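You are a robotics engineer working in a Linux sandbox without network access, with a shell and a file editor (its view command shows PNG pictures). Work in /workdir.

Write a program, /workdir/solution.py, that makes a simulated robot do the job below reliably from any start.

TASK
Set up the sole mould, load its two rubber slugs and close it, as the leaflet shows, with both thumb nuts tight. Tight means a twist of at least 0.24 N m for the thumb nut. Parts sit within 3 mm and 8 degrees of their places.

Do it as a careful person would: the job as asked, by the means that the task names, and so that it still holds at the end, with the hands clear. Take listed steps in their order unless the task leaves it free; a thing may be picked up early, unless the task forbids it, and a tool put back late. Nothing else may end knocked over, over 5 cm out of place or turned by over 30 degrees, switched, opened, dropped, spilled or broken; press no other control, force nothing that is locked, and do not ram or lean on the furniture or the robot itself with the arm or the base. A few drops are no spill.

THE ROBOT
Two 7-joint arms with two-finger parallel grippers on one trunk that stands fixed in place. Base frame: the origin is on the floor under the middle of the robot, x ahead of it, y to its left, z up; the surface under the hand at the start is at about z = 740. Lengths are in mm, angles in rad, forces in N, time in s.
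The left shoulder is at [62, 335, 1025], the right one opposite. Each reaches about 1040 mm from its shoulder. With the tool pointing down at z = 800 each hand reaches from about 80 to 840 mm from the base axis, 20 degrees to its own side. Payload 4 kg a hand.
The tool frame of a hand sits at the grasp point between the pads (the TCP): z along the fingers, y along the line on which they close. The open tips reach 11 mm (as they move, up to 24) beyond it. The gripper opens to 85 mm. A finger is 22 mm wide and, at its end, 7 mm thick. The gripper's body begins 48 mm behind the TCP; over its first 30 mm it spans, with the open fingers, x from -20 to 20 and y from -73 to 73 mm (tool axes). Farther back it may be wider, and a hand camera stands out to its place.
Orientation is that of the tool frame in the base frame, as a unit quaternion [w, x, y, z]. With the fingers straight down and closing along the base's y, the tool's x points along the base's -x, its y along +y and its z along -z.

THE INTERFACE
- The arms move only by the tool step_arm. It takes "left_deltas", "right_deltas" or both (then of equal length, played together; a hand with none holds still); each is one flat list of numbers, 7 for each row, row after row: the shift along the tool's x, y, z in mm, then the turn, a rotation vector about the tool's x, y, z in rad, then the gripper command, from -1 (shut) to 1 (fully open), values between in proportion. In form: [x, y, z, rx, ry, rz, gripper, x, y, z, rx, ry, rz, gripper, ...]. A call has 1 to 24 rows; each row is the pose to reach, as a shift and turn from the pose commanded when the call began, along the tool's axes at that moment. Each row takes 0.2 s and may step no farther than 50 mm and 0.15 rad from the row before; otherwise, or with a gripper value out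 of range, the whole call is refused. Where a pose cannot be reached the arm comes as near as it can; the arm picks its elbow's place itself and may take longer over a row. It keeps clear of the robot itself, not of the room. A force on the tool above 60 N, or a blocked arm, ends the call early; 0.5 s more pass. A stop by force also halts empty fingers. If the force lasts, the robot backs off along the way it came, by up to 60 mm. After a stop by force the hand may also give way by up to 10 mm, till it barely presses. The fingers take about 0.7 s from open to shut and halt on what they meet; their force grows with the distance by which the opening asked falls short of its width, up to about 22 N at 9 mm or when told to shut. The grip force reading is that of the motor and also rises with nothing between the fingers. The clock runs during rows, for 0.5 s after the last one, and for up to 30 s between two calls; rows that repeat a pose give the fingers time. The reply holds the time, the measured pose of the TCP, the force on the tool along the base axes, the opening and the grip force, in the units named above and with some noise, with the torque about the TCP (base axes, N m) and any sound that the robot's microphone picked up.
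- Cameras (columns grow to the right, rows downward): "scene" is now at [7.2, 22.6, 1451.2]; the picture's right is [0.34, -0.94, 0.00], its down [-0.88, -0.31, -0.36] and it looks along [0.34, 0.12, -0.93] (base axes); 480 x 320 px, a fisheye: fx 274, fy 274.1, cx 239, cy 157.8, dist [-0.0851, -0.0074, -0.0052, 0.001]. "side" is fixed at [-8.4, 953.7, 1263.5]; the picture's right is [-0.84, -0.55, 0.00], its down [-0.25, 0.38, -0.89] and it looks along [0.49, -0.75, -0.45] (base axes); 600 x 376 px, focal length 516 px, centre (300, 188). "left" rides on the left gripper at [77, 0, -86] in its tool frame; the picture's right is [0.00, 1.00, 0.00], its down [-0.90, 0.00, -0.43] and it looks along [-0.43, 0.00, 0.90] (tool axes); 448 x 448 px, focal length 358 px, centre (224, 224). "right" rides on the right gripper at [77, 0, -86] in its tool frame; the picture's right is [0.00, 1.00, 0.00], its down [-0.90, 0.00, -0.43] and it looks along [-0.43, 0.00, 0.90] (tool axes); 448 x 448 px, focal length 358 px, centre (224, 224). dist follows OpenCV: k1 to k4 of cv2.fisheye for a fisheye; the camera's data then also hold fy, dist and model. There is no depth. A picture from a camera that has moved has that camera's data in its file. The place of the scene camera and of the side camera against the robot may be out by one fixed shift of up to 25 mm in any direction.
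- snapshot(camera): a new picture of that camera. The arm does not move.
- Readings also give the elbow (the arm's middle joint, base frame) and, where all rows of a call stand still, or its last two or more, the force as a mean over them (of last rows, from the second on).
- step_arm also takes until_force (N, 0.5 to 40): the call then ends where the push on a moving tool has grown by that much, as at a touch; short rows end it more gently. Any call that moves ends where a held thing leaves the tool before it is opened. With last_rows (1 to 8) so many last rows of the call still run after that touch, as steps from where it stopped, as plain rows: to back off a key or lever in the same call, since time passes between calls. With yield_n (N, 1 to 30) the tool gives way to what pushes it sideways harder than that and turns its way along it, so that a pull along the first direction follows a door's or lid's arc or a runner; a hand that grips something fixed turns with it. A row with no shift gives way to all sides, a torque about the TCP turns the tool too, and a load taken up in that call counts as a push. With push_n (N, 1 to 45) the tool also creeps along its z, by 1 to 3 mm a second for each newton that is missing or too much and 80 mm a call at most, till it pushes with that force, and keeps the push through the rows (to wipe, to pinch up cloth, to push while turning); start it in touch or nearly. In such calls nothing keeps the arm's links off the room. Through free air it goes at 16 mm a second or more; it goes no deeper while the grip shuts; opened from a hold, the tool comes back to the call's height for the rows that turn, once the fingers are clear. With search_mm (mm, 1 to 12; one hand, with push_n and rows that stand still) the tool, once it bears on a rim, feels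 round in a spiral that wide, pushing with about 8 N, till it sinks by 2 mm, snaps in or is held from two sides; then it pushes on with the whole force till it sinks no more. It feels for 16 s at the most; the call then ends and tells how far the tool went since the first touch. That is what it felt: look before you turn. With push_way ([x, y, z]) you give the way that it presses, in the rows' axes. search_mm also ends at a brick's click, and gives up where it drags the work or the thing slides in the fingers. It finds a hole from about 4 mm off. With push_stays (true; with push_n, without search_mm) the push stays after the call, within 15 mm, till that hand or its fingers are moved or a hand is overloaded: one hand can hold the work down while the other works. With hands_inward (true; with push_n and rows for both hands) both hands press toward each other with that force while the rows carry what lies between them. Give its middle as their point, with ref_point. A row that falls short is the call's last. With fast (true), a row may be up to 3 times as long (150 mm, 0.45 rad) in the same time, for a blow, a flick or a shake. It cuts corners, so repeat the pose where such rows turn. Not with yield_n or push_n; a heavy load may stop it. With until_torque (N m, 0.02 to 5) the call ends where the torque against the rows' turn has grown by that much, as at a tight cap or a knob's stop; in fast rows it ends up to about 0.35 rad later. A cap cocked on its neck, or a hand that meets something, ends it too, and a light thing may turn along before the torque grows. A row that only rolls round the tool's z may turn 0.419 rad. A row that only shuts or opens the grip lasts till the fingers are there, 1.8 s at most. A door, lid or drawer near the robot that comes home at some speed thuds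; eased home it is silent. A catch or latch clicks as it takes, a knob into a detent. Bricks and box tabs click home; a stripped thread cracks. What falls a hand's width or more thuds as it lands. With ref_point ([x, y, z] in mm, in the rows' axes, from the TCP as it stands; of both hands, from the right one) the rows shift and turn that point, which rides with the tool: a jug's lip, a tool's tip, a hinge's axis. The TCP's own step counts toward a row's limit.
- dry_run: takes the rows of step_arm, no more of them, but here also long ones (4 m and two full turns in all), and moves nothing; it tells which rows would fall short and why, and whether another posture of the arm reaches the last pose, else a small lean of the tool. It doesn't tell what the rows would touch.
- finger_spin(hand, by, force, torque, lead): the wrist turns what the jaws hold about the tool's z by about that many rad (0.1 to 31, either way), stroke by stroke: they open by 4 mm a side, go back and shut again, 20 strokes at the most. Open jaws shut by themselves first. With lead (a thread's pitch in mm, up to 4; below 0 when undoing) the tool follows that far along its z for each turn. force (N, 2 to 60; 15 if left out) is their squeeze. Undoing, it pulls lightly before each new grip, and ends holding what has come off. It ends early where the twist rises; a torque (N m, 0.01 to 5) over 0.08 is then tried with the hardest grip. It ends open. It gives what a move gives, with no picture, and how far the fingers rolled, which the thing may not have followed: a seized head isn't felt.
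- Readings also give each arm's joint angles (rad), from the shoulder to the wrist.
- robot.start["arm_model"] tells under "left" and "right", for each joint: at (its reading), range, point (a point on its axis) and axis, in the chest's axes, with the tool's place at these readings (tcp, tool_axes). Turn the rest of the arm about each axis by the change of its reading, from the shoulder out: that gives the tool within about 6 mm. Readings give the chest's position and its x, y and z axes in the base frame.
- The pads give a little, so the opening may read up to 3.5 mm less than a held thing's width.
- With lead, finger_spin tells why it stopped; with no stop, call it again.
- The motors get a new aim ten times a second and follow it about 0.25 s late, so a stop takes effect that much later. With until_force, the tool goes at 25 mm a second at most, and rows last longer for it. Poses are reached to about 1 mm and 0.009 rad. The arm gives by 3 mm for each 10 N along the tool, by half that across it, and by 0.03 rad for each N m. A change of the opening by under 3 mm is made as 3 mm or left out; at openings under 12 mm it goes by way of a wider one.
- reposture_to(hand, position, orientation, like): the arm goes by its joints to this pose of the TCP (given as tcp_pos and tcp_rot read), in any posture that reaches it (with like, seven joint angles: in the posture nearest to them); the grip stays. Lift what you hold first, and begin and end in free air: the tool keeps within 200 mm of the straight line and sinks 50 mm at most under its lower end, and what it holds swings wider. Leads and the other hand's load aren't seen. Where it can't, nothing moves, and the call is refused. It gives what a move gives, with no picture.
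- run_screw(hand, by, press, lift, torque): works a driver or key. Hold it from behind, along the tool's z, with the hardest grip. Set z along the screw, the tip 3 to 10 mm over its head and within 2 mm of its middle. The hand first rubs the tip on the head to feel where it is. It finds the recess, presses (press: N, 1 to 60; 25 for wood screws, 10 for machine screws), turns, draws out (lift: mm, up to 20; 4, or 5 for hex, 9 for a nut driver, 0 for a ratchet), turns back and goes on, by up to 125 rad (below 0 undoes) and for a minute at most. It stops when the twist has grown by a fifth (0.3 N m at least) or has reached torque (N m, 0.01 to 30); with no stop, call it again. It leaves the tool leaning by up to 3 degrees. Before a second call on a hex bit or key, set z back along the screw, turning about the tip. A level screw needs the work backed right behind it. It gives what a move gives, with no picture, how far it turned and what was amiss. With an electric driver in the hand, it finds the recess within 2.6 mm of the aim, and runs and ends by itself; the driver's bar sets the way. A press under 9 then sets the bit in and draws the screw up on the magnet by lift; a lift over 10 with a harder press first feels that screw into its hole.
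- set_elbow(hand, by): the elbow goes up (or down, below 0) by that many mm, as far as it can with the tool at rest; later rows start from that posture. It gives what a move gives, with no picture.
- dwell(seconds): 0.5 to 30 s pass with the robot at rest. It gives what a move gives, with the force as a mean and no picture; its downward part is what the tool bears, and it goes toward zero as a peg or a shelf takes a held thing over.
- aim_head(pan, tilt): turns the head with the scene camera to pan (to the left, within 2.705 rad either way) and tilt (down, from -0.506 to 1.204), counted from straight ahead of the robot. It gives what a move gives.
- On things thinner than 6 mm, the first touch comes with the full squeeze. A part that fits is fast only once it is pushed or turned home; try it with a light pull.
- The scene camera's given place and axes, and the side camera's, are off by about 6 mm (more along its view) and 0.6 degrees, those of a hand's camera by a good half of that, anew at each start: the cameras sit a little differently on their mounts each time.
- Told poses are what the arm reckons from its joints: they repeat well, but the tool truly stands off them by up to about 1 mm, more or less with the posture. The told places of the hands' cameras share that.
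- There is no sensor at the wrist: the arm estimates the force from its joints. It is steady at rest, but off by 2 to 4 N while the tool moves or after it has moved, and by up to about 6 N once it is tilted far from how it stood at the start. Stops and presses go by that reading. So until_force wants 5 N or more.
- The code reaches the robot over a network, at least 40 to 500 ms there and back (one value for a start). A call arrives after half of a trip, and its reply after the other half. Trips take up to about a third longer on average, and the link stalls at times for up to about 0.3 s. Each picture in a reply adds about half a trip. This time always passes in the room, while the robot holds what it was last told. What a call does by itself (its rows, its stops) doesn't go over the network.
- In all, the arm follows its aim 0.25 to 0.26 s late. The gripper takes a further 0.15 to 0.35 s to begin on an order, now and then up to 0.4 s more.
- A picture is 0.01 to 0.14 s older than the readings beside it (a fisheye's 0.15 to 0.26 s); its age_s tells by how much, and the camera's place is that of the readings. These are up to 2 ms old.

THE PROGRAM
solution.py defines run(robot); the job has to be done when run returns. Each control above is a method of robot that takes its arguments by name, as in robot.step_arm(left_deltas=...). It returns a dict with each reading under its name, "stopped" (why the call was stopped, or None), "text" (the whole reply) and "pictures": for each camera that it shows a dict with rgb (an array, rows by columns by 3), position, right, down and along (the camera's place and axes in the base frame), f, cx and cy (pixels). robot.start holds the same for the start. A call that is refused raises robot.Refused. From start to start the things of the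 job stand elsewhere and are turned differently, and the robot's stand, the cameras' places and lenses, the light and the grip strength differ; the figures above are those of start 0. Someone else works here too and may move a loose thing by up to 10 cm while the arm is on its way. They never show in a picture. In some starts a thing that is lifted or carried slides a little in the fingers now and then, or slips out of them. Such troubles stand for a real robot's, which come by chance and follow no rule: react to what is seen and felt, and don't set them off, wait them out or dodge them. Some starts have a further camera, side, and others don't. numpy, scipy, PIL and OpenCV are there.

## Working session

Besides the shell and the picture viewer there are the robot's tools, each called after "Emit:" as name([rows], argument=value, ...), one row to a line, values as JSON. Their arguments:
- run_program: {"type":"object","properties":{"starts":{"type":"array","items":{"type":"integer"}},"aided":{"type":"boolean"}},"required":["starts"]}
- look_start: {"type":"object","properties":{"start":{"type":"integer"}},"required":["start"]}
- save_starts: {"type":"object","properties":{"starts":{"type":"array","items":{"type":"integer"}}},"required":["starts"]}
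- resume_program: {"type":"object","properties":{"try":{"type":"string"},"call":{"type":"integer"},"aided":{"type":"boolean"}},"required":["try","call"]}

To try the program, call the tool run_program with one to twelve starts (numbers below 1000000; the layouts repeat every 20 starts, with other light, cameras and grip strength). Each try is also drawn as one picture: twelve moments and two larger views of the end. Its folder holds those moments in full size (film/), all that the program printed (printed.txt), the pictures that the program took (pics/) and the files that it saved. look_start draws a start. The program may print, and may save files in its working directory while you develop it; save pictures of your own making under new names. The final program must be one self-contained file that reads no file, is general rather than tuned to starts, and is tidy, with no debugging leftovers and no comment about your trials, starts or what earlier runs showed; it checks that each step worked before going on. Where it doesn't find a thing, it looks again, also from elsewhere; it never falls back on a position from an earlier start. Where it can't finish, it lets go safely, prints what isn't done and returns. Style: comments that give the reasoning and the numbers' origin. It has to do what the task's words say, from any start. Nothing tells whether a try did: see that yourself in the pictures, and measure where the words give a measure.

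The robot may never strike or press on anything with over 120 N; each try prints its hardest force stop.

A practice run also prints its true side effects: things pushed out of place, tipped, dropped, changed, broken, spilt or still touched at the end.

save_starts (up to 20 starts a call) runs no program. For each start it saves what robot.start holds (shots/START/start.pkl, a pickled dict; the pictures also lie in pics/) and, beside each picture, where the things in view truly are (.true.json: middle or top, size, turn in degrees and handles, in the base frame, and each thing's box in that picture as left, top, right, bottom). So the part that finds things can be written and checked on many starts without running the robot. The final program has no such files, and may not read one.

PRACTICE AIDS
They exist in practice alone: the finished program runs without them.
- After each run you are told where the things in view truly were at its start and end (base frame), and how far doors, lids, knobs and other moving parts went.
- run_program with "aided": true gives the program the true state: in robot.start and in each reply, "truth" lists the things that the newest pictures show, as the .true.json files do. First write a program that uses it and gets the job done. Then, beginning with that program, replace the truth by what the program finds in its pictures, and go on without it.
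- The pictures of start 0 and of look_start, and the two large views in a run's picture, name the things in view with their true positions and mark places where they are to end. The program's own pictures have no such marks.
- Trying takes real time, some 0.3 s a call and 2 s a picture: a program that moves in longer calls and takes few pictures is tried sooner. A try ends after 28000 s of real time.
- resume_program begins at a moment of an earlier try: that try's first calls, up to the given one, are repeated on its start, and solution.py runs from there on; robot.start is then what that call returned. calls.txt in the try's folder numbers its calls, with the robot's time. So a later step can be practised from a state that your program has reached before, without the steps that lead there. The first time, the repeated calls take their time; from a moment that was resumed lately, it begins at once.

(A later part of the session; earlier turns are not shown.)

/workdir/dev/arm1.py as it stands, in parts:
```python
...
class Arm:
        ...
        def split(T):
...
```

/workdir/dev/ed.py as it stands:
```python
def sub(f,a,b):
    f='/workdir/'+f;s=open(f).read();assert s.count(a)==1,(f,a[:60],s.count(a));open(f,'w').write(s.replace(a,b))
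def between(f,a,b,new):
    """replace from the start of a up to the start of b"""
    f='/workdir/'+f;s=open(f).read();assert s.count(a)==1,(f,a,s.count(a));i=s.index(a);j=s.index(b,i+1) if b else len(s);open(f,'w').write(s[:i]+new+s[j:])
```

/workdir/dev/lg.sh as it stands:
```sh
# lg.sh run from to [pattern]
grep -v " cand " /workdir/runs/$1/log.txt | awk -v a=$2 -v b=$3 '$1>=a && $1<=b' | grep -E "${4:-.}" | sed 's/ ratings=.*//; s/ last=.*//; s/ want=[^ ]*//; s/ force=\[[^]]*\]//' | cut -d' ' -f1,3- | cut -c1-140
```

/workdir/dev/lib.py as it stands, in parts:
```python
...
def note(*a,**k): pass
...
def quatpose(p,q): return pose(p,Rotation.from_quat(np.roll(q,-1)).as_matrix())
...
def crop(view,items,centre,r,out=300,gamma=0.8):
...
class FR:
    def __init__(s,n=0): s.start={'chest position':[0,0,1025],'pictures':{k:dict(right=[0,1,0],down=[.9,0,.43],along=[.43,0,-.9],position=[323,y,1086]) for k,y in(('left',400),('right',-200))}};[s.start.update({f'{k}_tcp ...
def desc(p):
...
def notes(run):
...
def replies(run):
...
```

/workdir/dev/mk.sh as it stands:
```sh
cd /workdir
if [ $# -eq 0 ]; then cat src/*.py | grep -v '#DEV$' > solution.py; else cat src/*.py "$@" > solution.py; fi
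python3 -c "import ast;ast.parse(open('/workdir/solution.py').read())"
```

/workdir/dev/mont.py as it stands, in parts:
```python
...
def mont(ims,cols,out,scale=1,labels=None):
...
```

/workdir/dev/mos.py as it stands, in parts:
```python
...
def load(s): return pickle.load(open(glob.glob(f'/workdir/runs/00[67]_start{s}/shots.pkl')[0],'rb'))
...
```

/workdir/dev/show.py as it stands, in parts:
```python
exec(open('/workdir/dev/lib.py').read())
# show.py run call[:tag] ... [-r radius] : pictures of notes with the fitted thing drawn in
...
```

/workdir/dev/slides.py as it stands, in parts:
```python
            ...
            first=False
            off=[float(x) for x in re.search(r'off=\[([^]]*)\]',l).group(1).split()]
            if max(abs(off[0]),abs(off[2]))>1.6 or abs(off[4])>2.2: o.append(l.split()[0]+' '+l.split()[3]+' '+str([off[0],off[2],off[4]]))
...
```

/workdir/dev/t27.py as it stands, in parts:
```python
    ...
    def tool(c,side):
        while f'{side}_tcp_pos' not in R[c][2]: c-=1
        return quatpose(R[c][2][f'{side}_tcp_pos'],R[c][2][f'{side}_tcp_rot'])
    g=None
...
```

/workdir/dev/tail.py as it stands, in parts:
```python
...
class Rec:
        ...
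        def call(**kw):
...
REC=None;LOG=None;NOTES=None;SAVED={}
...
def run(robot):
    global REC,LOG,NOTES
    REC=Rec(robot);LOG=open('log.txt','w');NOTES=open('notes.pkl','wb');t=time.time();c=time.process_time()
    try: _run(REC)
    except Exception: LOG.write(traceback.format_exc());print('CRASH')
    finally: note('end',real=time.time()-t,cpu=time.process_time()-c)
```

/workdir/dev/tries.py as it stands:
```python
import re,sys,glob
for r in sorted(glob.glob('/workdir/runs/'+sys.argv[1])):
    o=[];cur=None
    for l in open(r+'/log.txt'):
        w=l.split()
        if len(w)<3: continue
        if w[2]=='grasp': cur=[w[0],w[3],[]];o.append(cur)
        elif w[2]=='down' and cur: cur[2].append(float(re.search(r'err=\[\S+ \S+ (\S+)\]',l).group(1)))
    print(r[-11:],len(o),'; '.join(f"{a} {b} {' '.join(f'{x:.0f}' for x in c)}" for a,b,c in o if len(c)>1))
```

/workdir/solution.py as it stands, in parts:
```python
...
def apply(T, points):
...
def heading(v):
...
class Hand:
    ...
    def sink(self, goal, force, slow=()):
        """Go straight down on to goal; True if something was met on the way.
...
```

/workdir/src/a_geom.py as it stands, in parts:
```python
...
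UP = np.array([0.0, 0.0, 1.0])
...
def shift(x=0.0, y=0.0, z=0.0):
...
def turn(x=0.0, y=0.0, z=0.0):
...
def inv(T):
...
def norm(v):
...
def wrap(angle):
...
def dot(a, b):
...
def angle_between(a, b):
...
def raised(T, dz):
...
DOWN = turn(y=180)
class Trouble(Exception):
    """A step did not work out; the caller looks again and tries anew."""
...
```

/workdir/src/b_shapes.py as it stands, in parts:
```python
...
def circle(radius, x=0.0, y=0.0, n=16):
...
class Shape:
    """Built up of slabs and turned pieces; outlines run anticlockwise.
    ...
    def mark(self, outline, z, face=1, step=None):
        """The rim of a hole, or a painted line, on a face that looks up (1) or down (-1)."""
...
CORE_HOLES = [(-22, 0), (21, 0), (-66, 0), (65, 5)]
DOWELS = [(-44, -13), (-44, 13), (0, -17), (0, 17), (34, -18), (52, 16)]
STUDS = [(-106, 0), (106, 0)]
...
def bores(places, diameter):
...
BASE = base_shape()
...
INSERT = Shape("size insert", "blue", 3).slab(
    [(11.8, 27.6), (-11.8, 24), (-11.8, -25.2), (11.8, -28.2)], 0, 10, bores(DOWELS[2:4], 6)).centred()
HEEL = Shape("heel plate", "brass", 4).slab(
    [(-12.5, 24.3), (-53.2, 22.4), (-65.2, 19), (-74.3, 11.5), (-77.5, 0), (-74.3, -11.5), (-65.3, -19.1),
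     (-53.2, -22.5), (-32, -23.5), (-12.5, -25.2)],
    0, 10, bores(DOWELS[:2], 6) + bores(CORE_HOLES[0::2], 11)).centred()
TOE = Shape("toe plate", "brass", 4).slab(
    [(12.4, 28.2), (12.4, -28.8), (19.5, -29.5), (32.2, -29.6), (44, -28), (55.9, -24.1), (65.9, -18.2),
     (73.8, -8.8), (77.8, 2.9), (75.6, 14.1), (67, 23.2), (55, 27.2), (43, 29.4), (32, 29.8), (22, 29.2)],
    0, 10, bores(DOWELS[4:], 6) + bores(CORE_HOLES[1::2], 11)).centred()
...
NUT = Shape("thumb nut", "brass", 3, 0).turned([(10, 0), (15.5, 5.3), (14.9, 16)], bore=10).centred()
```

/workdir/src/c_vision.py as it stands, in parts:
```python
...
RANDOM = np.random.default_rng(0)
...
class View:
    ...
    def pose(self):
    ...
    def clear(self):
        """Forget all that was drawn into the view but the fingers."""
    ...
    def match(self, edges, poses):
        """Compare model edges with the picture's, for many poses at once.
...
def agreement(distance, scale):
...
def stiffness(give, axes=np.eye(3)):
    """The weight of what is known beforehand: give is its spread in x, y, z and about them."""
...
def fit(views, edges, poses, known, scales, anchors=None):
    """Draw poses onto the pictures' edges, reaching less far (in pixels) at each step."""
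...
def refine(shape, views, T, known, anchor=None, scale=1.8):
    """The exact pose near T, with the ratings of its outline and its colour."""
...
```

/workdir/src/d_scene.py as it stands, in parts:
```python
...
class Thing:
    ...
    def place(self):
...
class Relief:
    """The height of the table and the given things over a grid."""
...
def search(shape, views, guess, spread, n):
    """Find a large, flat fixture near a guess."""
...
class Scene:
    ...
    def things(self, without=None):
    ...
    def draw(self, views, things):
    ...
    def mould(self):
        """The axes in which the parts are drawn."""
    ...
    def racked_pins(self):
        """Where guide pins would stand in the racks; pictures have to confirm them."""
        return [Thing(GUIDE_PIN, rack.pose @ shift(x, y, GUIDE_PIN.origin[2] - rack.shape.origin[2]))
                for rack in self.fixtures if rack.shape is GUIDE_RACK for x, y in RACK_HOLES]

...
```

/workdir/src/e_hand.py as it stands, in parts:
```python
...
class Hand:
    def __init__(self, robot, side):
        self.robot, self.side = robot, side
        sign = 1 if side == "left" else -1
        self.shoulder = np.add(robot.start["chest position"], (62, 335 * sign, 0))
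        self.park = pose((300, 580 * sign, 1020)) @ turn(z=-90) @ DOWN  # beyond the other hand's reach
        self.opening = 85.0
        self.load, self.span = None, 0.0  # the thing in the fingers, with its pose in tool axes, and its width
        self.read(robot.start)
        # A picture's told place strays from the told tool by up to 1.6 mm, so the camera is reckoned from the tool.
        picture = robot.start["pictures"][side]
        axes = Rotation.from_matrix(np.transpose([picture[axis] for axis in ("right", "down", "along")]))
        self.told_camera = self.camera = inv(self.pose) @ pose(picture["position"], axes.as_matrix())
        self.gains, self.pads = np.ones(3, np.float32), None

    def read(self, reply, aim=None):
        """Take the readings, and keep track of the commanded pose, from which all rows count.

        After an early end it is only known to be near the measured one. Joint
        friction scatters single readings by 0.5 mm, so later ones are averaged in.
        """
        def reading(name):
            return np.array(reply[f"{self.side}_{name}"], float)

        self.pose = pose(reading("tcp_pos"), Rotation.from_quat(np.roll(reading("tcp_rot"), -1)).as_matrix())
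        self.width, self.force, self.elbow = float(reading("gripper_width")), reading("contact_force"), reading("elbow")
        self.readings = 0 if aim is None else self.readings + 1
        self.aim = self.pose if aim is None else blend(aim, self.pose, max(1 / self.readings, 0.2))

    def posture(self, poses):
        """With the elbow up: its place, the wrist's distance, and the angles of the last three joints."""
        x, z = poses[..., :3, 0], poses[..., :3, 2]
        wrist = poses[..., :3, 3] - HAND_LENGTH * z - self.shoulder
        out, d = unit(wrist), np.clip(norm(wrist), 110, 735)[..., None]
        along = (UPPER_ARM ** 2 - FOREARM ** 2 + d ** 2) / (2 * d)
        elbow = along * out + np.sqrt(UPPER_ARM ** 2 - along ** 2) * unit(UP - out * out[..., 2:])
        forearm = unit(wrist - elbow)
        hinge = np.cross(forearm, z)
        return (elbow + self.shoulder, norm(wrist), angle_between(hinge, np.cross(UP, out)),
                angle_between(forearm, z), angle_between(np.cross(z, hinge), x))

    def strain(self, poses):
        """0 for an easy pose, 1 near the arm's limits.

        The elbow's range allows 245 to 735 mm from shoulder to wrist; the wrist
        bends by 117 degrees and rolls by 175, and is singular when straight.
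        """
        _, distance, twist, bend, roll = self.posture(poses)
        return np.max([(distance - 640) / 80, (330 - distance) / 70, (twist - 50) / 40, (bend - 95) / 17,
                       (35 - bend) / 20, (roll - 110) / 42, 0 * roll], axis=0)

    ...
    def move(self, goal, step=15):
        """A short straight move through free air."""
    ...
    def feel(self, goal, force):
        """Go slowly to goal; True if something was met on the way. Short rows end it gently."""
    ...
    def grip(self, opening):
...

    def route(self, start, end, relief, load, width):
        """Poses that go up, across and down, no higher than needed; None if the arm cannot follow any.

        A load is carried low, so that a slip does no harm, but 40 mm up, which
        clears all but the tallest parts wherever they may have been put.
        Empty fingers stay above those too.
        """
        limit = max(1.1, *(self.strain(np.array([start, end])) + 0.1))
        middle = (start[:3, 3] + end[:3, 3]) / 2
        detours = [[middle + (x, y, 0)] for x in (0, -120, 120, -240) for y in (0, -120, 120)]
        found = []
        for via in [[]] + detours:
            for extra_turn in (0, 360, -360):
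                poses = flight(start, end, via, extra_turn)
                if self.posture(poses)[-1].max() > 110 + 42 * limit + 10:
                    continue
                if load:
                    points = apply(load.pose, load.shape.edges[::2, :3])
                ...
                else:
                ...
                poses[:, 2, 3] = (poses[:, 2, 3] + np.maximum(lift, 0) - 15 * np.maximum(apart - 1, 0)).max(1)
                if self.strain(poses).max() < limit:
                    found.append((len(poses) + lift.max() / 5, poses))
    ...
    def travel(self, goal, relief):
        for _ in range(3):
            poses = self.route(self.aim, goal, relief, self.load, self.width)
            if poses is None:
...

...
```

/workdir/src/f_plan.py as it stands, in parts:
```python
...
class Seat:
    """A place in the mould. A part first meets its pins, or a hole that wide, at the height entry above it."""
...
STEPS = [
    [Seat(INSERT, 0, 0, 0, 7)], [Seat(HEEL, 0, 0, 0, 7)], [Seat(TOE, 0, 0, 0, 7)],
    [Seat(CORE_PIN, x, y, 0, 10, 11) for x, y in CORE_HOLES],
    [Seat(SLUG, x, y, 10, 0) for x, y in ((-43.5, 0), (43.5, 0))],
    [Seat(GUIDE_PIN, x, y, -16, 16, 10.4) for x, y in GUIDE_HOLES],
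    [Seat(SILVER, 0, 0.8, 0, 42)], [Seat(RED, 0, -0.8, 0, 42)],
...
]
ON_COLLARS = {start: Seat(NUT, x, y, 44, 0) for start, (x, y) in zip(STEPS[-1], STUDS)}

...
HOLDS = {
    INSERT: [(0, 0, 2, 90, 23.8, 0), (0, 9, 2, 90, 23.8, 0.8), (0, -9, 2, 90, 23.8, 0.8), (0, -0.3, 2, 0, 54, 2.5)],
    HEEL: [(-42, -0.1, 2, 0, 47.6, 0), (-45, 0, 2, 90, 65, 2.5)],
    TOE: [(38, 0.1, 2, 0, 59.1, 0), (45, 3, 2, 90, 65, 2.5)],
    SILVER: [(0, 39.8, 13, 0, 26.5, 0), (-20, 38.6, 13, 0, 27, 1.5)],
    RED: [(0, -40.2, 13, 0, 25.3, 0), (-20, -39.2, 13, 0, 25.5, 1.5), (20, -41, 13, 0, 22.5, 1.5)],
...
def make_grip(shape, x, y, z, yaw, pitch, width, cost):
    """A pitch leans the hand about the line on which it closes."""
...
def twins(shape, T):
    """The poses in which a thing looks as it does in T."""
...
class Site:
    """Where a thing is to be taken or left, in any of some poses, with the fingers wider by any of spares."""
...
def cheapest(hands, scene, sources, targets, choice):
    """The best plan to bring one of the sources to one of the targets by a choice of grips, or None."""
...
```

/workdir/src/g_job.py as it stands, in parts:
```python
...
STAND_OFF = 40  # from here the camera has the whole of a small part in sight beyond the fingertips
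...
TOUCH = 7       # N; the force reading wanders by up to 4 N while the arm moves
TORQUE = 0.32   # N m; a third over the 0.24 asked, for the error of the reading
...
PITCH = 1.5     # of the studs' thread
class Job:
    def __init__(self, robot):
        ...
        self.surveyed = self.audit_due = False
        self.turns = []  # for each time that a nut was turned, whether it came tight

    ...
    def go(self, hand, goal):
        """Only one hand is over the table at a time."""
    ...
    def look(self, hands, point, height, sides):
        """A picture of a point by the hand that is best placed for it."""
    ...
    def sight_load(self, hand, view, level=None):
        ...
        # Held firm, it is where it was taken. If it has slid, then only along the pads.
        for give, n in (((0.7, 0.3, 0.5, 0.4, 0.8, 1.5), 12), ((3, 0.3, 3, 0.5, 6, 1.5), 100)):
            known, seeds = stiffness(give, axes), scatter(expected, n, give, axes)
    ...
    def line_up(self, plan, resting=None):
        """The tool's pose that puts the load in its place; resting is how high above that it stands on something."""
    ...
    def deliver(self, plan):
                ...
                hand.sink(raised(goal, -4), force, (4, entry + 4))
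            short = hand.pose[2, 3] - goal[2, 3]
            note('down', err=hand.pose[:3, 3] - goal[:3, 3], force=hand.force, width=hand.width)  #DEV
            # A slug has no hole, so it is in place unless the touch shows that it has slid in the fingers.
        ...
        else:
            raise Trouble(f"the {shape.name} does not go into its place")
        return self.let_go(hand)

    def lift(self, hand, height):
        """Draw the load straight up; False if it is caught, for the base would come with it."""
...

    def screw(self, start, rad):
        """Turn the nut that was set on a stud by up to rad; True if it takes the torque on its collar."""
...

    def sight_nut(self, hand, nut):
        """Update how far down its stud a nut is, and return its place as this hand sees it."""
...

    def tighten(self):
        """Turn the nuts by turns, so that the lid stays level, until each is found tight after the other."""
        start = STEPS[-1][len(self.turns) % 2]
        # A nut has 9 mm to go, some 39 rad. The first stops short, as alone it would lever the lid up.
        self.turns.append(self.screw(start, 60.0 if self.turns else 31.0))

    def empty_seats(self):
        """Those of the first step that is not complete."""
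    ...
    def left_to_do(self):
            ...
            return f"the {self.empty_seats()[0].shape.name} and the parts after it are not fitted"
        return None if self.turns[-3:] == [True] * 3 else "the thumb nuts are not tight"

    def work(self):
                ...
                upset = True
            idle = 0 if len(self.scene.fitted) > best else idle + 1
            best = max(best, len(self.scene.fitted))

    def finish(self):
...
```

```bash
cd /workdir
cat > /tmp/e.py <<'E'
exec(open('/workdir/dev/ed.py').read())
e='src/e_hand.py'
sub(e,'''        sign = 1 if side == "left" else -1
        self.shoulder = np.add(robot.start["chest position"], (62, 335 * sign, 0))
''','''        self.sign = sign = 1 if side == "left" else -1
        self.shoulder = np.add(robot.start["chest position"], (62, 335 * sign, 0))
''')
sub(e,'''        self.readings = 0 if aim is None''','''        self.roll = np.degrees(reading("joint angles")[6])
        self.readings = 0 if aim is None''')
sub(e,'''        hinge = np.cross(forearm, z)
        return (elbow + self.shoulder, norm(wrist), angle_between(hinge, np.cross(UP, out)),
                angle_between(forearm, z), angle_between(np.cross(z, hinge), x))

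    def strain(self, poses):''','''        hinge = np.cross(forearm, z)
        roll = angle_between(np.cross(z, hinge), x) * np.where(dot(hinge, x) < 0, self.sign, -self.sign)
        return (elbow + self.shoulder, norm(wrist), angle_between(hinge, np.cross(UP, out)),
                angle_between(forearm, z), roll)

    def strain(self, poses, with_roll=True):''')
sub(e,"(35 - bend) / 20, (roll - 110) / 42, 0 * roll], axis=0)","(35 - bend) / 20, (abs(roll) - 110) / 42 * with_roll, 0 * roll], axis=0)")
sub(e,'''    def route(self, start, end, relief, load, width):''','''    def route(self, start, end, relief, load, width, roll=None):''')
sub(e,'''        Empty fingers stay above those too.
        """
        limit = max(1.1, *(self.strain(np.array([start, end])) + 0.1))
''','''        Empty fingers stay above those too. The wrist's roll, where it has been
        read, tells which way round the hand must turn to stay off its stop.
        """
        limit = max(1.1, *(self.strain(np.array([start, end]), False) + 0.1))
''')
sub(e,'''                if self.posture(poses)[-1].max() > 110 + 42 * limit + 10:
                    continue
''','''                rolls = np.degrees(np.unwrap(np.radians(self.posture(poses)[-1])))
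                rolls = abs(rolls + (0 if roll is None else 360 * round((roll - rolls[0]) / 360)))
                if rolls[-1] > 180 or rolls.max() > max(155, rolls[0], rolls[-1]) + 8:
                    continue
''')
sub(e,"if self.strain(poses).max() < limit:","if self.strain(poses, False).max() < limit:")
sub(e,"self.route(self.aim, goal, relief, self.load, self.width)","self.route(self.aim, goal, relief, self.load, self.width, self.roll)")
g='src/g_job.py'
between(g,"    def screw(self","    def sight_nut(",'''    def screw(self, seat):
        """Give the nut on a stud some two and a half turns; True if it was tight on its collar already.

        In longer spells of turning the hand drifts off the nut's height, so each begins with a new look.
        """
        scene = self.scene
        nut, seated = scene.fitted[seat], scene.mould()[2, 3] + ON_COLLAR + NUT.size[2] / 2
        site = Site(nut, twins(NUT, nut.pose), scene.things(nut), (12,))
        plan = cheapest(self.hands, scene, [site], [site], [make_grip(NUT, 0, 0, 0, 0, 0, HOLDS[NUT][0][4], 0)])
        if not plan:
            raise Trouble("no grip is free on the thumb nut")
        hand = plan.hand
        hand.opening = plan.opening
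        self.go(hand, raised(plan.take, STAND_OFF))
        if hand.feel(pose(self.sight_nut(hand, nut) - plan.lying[:3, 3]) @ plan.take, TOUCH):
            raise Trouble("the fingers did not get round the thumb nut")
        height = hand.pose[2, 3]  #DEV
        reply = self.robot.finger_spin(hand=hand.side, by=15.0, force=15, torque=TORQUE, lead=PITCH)
        hand.read(reply)
        rolled, stopped = reply["fingers rolled"], reply["stopped"] or ""
        note('spin', rolled=rolled, strokes=reply["strokes"], stopped=stopped[-22:], sunk=height - hand.pose[2, 3], xy=hand.pose[:2, 3] - nut.place[:2], force=hand.force)  #DEV
        nut.pose = raised(nut.pose, max(-PITCH * rolled / (2 * np.pi), min(seated - nut.place[2], 0)))
        hand.grip(max(hand.width, plan.opening))
        hand.move(raised(hand.aim, STAND_OFF))
        return "torque asked" in stopped and rolled < 0.5 and nut.place[2] < seated + 3

''')
between(g,"    def tighten(self):","    def empty_seats(",'''    def tighten(self):
        """Turn the nuts by turns, so that the lid stays level, until each is found tight after the other."""
        self.turns.append(self.screw(STEPS[-1][len(self.turns) % 2]))

''')
sub(g,"self.turns[-3:] == [True] * 3","self.turns[-2:] == [True, True]")
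sub(g,"# for each time that a nut was turned, whether it came tight","# for each time that a nut was turned, whether it was tight already")
sub(g,'''            idle = 0 if len(self.scene.fitted) > best else idle + 1
            best = max(best, len(self.scene.fitted))
''','''            # The nuts have 9 mm to go each, which with the checks makes eight spells of turning.
            progress = len(self.scene.fitted) + min(len(self.turns), 8)
            best, idle = max(best, progress), 0 if progress > best else idle + 1
''')
sub('src/f_plan.py',"ON_COLLARS = {start: Seat(NUT, x, y, 44, 0) for start, (x, y) in zip(STEPS[-1], STUDS)}","ON_COLLAR = 44  # the height of a nut that is screwed home")
sub('dev/lib.py',"f'{k}_elbow':[0,0,0]}","f'{k}_elbow':[0,0,0],f'{k}_joint angles':[0]*7}")
E
python3 /tmp/e.py; cat > dev/t.py <<'E'
exec(open('/workdir/dev/lib.py').read())
for s in (62,):
    R=replies(f'016_start{s}')
    for side in('left','right'):
        H=Hand(FR(),side);d=[]
        for n,kw,o in R:
            if f'{side}_deltas' in kw:
                T=quatpose(o[f'{side}_tcp_pos'],o[f'{side}_tcp_rot']);d.append(wrap(np.degrees(o[f'{side}_joint angles'][6])-H.posture(T)[-1]))
        print(s,side,np.percentile(d,[0,5,50,95,100]).round())
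# routes out of the stuck states
for s,i,side in((63,0,'right'),(69,0,'left'),(66,538,'left'),(78,517,'left')):
    o=replies(f'016_start{s}')[i][2];H=Hand(FR(),side);H.read(o);g=pose((440,114,880))@turn(z=-90)@DOWN
    P=H.route(H.pose,g,Relief([]),None,85,H.roll);print(s,round(H.roll),H.posture(np.array(P))[-1][::4].round())
import re,collections
D=collections.defaultdict(list)
for f in glob.glob('/workdir/runs/01[56]_*/log.txt'):
    last=None
    for l in open(f):
        w=l.split()
        if w[2:3]==['seated'] and last in('down','under','rubbed','mould') and 'off=' in l:
            D[w[3]].append([float(x) for x in (re.search(r'off=\[([^]]*)\]',l).group(1)+' '+re.search(r'turn=\[([^]]*)\]',l).group(1)).split()]);last=None
        if w[2:3]==['down']: last='down'
for k,v in D.items(): v=np.array(v);print(k,len(v),np.median(v,0)[[0,1,2,5]],v.std(0)[[0,1,2,5]])
E
python3 dev/t.py | cut -c1-200 | head -30
```

```text
62 left [-26. -10.   4.  17.  20.]
62 right [-16. -11.   1.  14.  23.]
63 -156 [-176. -160. -139. -118.  -96.  -75.  -53.  -30.   -7.   16.   40.]
69 143 [ 179.  156.  125.   94.   63.   32.    1.  -29.  -60.  -90. -120.]
66 167 [-153. -177.  152.  121.   90.   59.   27.   -4.  -35.  -66.  -97. -120.]
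78 160 [-158.  178.  147.  117.   86.   55.   24.   -6.  -37.  -67.  -98. -120.]
size 16 [-0.01  0.34  0.55  0.08] [0.33 0.32 0.44 0.17]
heel 13 [-0.16  0.21 -0.33 -0.06] [0.33 0.37 0.25 0.18]
toe 13 [ 0.23  0.26  0.1  -0.06] [0.28 0.32 0.26 0.25]
core 52 [-0.16  0.03  0.21  0.01] [0.5  0.52 0.16 0.07]
slug 26 [-0.22  0.09  0.43  0.01] [0.59 0.43 0.15 0.07]
guide 52 [0.02 0.05 0.03 0.01] [0.32 0.3  0.2  0.1 ]
silver 13 [ 0.18 -0.22 -0.19 -0.08] [0.35 0.28 0.34 0.17]
red 13 [ 0.06  0.2  -0.2   0.06] [0.51 0.51 0.2  0.26]
lid 20 [-0.02 -0.04 -0.39 -0.03] [0.53 0.4  0.45 0.14]
collar 24 [0.2  0.15 0.17 0.  ] [0.5  0.39 0.25 0.12]
thumb 23 [ 0.01 -0.02  0.07  0.02] [0.4  0.28 0.48 0.1 ]
```

```bash
cd /workdir; for x in 73:125:140 66:131:155 74:121:133 ; do IFS=: read s a b <<E
$x
E
echo "== $s"; sh dev/lg.sh 016_start$s $((a-3)) $b | grep -vE " under | near " | sed 's/ toe plate//; s/ width=.*//; s/ base s/ s/' | cut -c1-105; done | head -c 5000
```

```text
== 73
122 measure s0.87 [456.3 -298.9 754.0] t0 tru[-0.71 0.13 -0.04]t0 joint=0.89 moved=[0.33 0.65 -0.04]
122 plan right c2.5 p0 o16 seat[540.0 25.0]
125 grasp s1.00 tru[-0.71 0.13 -0.04]t0 short=0.47
129 load s0.84 tru[0.1 0.27 -0.91]t0 rated=[0.84 0.87] off=[-0.33 -0.09 0.29 -0.16 0.1 -0.19]
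129 mould s0.60 n=90 off=[-0.19 0.26 -0.35 0.04]
132 down err=[0.16 -0.34 6.8]
133 load s0.63 tru[-0.17 2.0 2.0]t9 rated=[0.25 0.63] off=[2.4 0.03 -0.47 0.02 9.9 0.36]
133 mould s0.69 n=84 off=[-0.1 0.04 -0.37 0.08]
139 down err=[-0.37 -0.89 9.5]
140 load s0.83 tru[-0.6 -0.09 -0.02]t1 rated=[0.4 0.83] off=[-2.4 -0.02 2.7 -0.18 -1.2 -0.21]
140 mould s0.73 n=77 off=[0.03 -0.3 -0.35 0.03]
== 66
128 measure s0.86 [448.1 -102.7 753.9] t0 tru[0.15 0.25 -0.13]t0 joint=0.85 moved=[0.05 -0.31 -0.02]
128 plan left c1.7 p0 o16 seat[490.0 225.0]
131 grasp s1.00 tru[0.15 0.25 -0.13]t0 short=0.69
134 load s0.86 tru[-0.21 -0.09 -0.66]t0 rated=[0.86 0.86] off=[-0.47 -0.04 0.08 -0.01 0.14 -0.18]
134 mould s0.74 n=118 off=[-0.08 0.14 -0.34 -0.06]
137 down err=[0.19 -0.44 7.1]
138 load s0.65 tru[-0.22 -1.6 2.0]t9 rated=[0.44 0.65] off=[1.3 0.16 -0.2 0.08 -5.7 0.31]
138 mould s0.73 n=95 off=[0.06 0.17 -0.26 -0.07]
143 down err=[-0.69 -0.02 10.3]
144 load s0.88 tru[-0.73 0.42 -0.68]t4 rated=[0.59 0.88] off=[-1.5 -0.07 2.6 0.07 -3.6 -0.14]
144 mould s0.73 n=101 off=[-0.09 0.3 -0.32 -0.04]
148 down err=[0.52 0.1 8.8]
149 load s0.84 tru[-0.69 0.61 -1.0]t4 rated=[0.57 0.84] off=[-0.47 0.02 1.4 0.04 -4.5 0.07]
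149 mould s0.72 n=107 off=[-0.09 0.36 -0.37 -0.06]
154 down err=[-0.05 0.79 -0.05]
== 74
118 measure s0.91 [548.3 -252.8 753.9] t0 tru[0.32 0.15 -0.15]t0 joint=0.92 moved=[0.12 -0.14 -0.03]
118 plan right c2.3 p0 o16 seat[590.0 76.0]
121 grasp s1.00 tru[0.32 0.15 -0.15]t0 short=0.52
127 load s0.88 tru[-0.13 -0.56 -0.51]t0 rated=[0.88 0.89] off=[-0.32 -0.07 0.21 -0.09 -0.02 -0.01]
127 mould s0.79 n=96 off=[-0.14 -0.77 -0.09 -0.1]
130 down err=[-0.38 0.38 8.4]
131 load s0.88 tru[-0.14 -0.69 -0.04]t4 rated=[0.5 0.88] off=[-0.05 0.01 1.3 -0.07 4.7 -0.08]
131 mould s0.80 n=91 off=[-0.11 -0.87 -0.26 -0.12]
```

```bash
cd /workdir; cat > dev/t.py <<'E'
exec(open('/workdir/dev/lib.py').read())
import collections
D=collections.defaultdict(list);ims=[]
def feat(v,edges,T):
    f=fit([v],[edges],T[None],stiffness((1,1,.01,.01,.01,.01)),(3,2,1.5,1,1));seen,d=v.match(edges,f)[:2]
    return (inv(T)@f[0])[:2,3],(seen*agreement(d,1.2)).mean(),f[0]
top=Shape('r',None,1).mark(circle(1.75,n=32),7,step=.6).edges
for r in sorted(glob.glob('/workdir/runs/01[56]_*')):
    N=notes(r[14:]);done=0
    for n in N:
        if n.tag=='measure' and n.thing.shape in(INSERT,HEEL,TOE) and n.thing.score>.7:
            S=n.thing.shape
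            for v in n.views():
                v.clear();T=refine(S,[v],n.thing.pose,stiffness((2,2,.3,.1,.1,1)))[0]
                for x,y,d in {INSERT:bores(DOWELS[2:4],6),HEEL:bores(DOWELS[:2],6)+bores(CORE_HOLES[0::2],11),TOE:bores(DOWELS[4:],6)+bores(CORE_HOLES[1::2],11)}[S]:
                    o,q,_=feat(v,Shape('r',None,1).mark(circle(d/2,n=32),10,step=.8).edges,T@pose(-S.origin)@shift(x,y))
                    if q>.55: D[(S.name[:4],x,y)].append(o)
        if n.tag=='mould' and len(n.scene.fitted)<3 and n.thing.score>.6:
            v=n.views()[0];n.scene.draw([v],list(n.scene.fitted.values())+n.scene.loose)
            for x,y in DOWELS:
                o,q,F=feat(v,top,n.thing.pose@pose(-BASE.origin)@shift(x,y))
                if q>.55:
                    D[('base',x,y)].append(o)
                    if len(ims)<6 and x>30 and RANDOM.random()<.3:
                        S=Shape('r',None,1);S.edges=top;ims.append(crop(v,[(S,F)],F[:3,3]+4*UP,9,200))
for k in sorted(D): v=np.array(D[k]);print(k,len(v),np.median(v,0),v.std(0))
mont(ims,6,'/workdir/dev/o.png')
E
python3 dev/t.py | head -30
```

```text
('base', -44, -13) 36 [0.02 0.12] [0.17 0.16]
('base', -44, 13) 37 [0.03 0.07] [0.09 0.12]
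('base', 0, -17) 1 [ 0.14 -0.08] [0. 0.]
('base', 0, 17) 2 [ 0.08 -0.03] [0.1  0.02]
('base', 34, -18) 35 [0.06 0.04] [0.2  0.15]
('base', 52, 16) 37 [-0.03  0.07] [0.15 0.2 ]
('heel', -66, 0) 28 [ 0.06 -0.01] [0.06 0.05]
('heel', -44, -13) 28 [0.08 0.04] [0.05 0.04]
('heel', -44, 13) 28 [ 0.03 -0.01] [0.06 0.05]
('heel', -22, 0) 28 [-0.01  0.02] [0.08 0.08]
('size', 0, -17) 26 [0.   0.04] [0.04 0.05]
('size', 0, 17) 26 [-0.01 -0.08] [0.05 0.04]
('toe ', 21, 0) 26 [-0.04 -0.13] [0.04 0.04]
('toe ', 34, -18) 25 [-0.05 -0.13] [0.04 0.03]
('toe ', 52, 16) 25 [-0.08 -0.19] [0.07 0.04]
('toe ', 65, 5) 22 [-0.07 -0.19] [0.04 0.04]
```

View /workdir/dev/o.png

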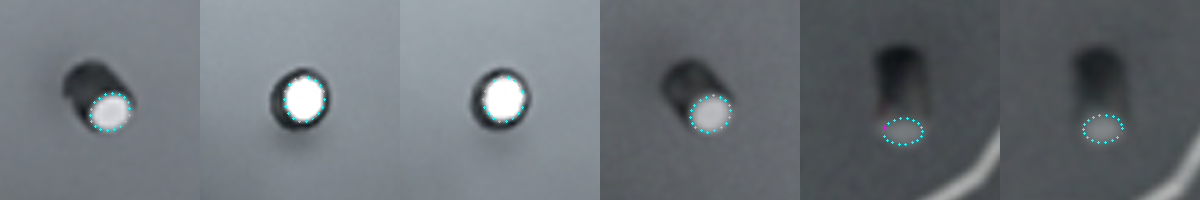

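```bash
cd /workdir; sh dev/lg.sh 016_start74 320 366 | grep -vE " near | mould " | sed 's/ guide pin//; s/ width=.*//; s/ seen=.*//' | cut -c1-100 | head -c 3000; grep " down " runs/016_start74/log.txt | awk '$1>320 && $1<366' | sed 's/.*force=//; s/ width.*//' | tr '\n' ' '
```

```text
320 measure s0.70 [675.0 -74.0 777.9] t0 tru[-0.01 -0.01 -0.09]t0 joint=0.77 moved=[-0.05 -0.04 -0.0
320 plan right c2.8 p14 o16 seat[550.0 195.0]
323 grasp s1.00 tru[-0.01 -0.01 -0.09]t0 short=0.99
326 load s0.80 tru[0.45 -0.63 0.28]t0 rated=[0.8 0.82] off=[0.02 0.06 -0.08 -0.11 0.24 -0.39]
326 rim off=[0.17 0.41 -0]
329 down err=[0.28 0.13 13.8]
330 load s0.82 tru[-0.81 -1.0 2.0]t1 rated=[0.71 0.82] off=[-0.02 -0 -2.4 0.05 -3.6 0.14]
330 rim off=[0.07 0.16 -0]
330 under low=15.8 high=17.4
334 down err=[-0.6 -1.1 16.6]
335 load s0.59 tru[-0.64 -1.2 2.0]t3 rated=[0.59 0.69] off=[-0.22 -0.03 0.46 0.02 0.18 0.09]
335 rim off=[0.67 0.97 -0]
335 under low=16.0 high=17.0
340 down err=[0.44 -0.61 17.8]
341 load s0.66 tru[-0.41 -1.4 -0.01]t3 rated=[0.66 0.73] off=[-0.93 -0.02 1.4 0.05 0.3 0.2]
341 rim off=[0.44 0.11 -0]
341 under low=16.0 high=17.0
346 down err=[-0.73 0.25 14.2]
347 load s0.72 tru[-0.47 -1.2 2.0]t2 rated=[0.72 0.74] off=[1.1 0.01 -1.7 -0.02 -0.28 -0.07]
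347 rim off=[0.53 1 -0]
347 under low=16.0 high=17.0
351 down err=[0.39 -0.53 18.0]
352 load s0.60 tru[-0.84 -1.3 -0.01]t3 rated=[0.6 0.66] off=[-0.98 0.13 1.7 -0.13 0.46 -0.54]
352 rim off=[0 0 0]
352 under low=16.0 high=17.1
357 down err=[0.47 -1.1 14.0]
358 load s0.68 tru[-0.32 -0.71 2.0]t2 rated=[0.68 0.51] off=[1.4 -0.08 -1.8 0.03 -0.44 0.13]
358 rim off=[0.55 -0 -0]
358 under low=16.0 high=17.0
362 down err=[-1.5 0.31 16.1]
363 load s0.64 tru[0 -0.98 2.0]t2 rated=[0.64 0.4] off=[-0.03 -0.04 0.02 0.05 -0.07 0.2]
363 rim off=[0.68 0.09 -0]
363 under low=16.0 high=17.0
[-1.7 -0.1 -0.6] [-1.8 -0.9 0.4] [-2.8 1.0 0.2] [-1.8 -0.9 -0.6] [-1.4 0.6 -1.8] [-2.1 -0.9 -0.6] [-5.0 -1.0 -0.8] 
```

```bash
cd /workdir; cat > /tmp/e.py <<'E'
exec(open('/workdir/dev/ed.py').read())
g='src/g_job.py'
between(g,"            short = hand.pose[2, 3] - goal[2, 3]\n            note('down'","        else:\n            raise Trouble(f\"the {shape.name} does not go",'''                if plan.seat and plan.seat.hole and 4 < hand.pose[2, 3] - goal[2, 3] < entry - 1.2:
                    note('binds', err=hand.pose[:3, 3] - goal[:3, 3], force=hand.force)  #DEV
                    hand.sink(raised(goal, -3), 2 * TOUCH, (3,))  # a pin is apt to bind just inside its hole
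            short = hand.pose[2, 3] - goal[2, 3]
            note('down', err=hand.pose[:3, 3] - goal[:3, 3], force=hand.force, width=hand.width)  #DEV
            # A slug has no hole, so it is in place unless the touch shows that it has slid in the fingers.
            if not plan.seat or (short < 2 and (entry or short > -1.2 or attempt)):
                break
            # What a small part stands on tells its height, which one picture alone does not.
            stands = not shape.repeats and (-1.2 < short - entry < 2.5 or not entry)
            goal = self.line_up(plan, entry if stands else None)
            held = hand.pose @ hand.load.pose
            underside = abs(apply(held, foot * (1, 1, np.sign(held[2, 2])))[:, 2] - plan.goal[2, 3] + shape.size[2] / 2)
            note('under', low=underside.min(), high=underside.max())  #DEV
            # A part that is on its pins or in its hole already only has to be eased.
            engaged = underside.max() < entry - 2.5
            if (engaged and underside.max() < 3.5) or not self.lift(hand, 6 if engaged else entry + 6 - underside.min()):
                break
            if shape.repeats:
                goal = self.line_up(plan)  # a long part tips in the fingers where it touches
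            # Should the picture mislead, the later tries feel round its answer, by about the play in a hole.
            if attempt and entry:
                goal = shift(*circle(0.7 + 0.15 * attempt, n=8)[3 * attempt % 8]) @ goal
            if engaged:
                hand.feel(raised(goal, hand.pose[2, 3] - goal[2, 3]), 2 * TOUCH)
            else:
                hand.move(raised(goal, entry + 6))
            force = 2 * TOUCH if engaged else TOUCH
''')
sub(g,"((3, 0.3, 3, 0.5, 6, 1.5), 100)","((3, 0.3, 3, 0.5, 7, 1.5), 100)")
E
python3 /tmp/e.py; cat > dev/probe.py <<'E'
_finish=_Job.finish
def finish(job):
    if not job.left_to_do():
        for seat in STEPS[-1]:
            scene=job.scene;nut=scene.fitted[seat];site=Site(nut,twins(NUT,nut.pose),scene.things(nut),(12,))
            plan=cheapest(job.hands,scene,[site],[site],[make_grip(NUT,0,0,0,0,0,HOLDS[NUT][0][4],0)]);h=plan.hand;h.opening=plan.opening
            job.go(h,raised(plan.take,STAND_OFF));h.feel(pose(job.sight_nut(h,nut)-plan.lying[:3,3])@plan.take,TOUCH)
            M=lambda:REC.dwell(seconds=.5)[h.side+'_wrist_torque'][2]
            free=M();h.grip(0);m0=M();y0=heading(h.pose[:3,0]);L=[]
            for i in range(8):
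                h.read(REC.step_arm(**{h.side+'_deltas':[0,0,0,0,0,-.012,-1]*2}));L.append((wrap(heading(h.pose[:3,0])-y0),M()-m0))
            note('probe',free=free,m0=m0,yaw=[a for a,b in L],M=[b for a,b in L]);h.grip(plan.opening);h.move(raised(h.aim,40))
    _finish(job)
_Job.finish=finish
E
sed -i "s/note('end',real/note('END',real/" dev/tail.py; sh dev/mk.sh dev/tail.py dev/probe.py; python3 dev/replay.py 016_start62 3 | cut -c1-150 | tail -5; python3 -m pyflakes solution.py 2>&1 | head -5
```

```text
369 713s mould base s0.85 n=17 off=[0.36 0.15 0.06 0.06]
369 713s under low=0.12 high=10.9
370 714s END real=44.5 cpu=42.8
the heel plate is not where it was; trying again
diverges at 371/555 snapshot
python3.13: No module named pyflakes
```

```bash
cd /workdir; ls; wc -l src/*.py solution.py; ls runs 2>/dev/null | tail -30
```

```text
dev
lay.py
pics
runs
shots
solution.py
src
start0
   110 src/a_geom.py
   241 src/b_shapes.py
   300 src/c_vision.py
   365 src/d_scene.py
   228 src/e_hand.py
   208 src/f_plan.py
   474 src/g_job.py
  1989 solution.py
  3915 total
013_start40
013_start41
013_start43
013_start46
013_start49
013_start55
014_start40
014_start41
014_start42
014_start43
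014_start47
014_start49
014_start55
014_start58
015_start40
015_start41
015_start43
015_start49
016_start62
016_start63
016_start66
016_start67
016_start69
016_start70
016_start71
016_start73
016_start74
016_start75
016_start76
016_start78
```

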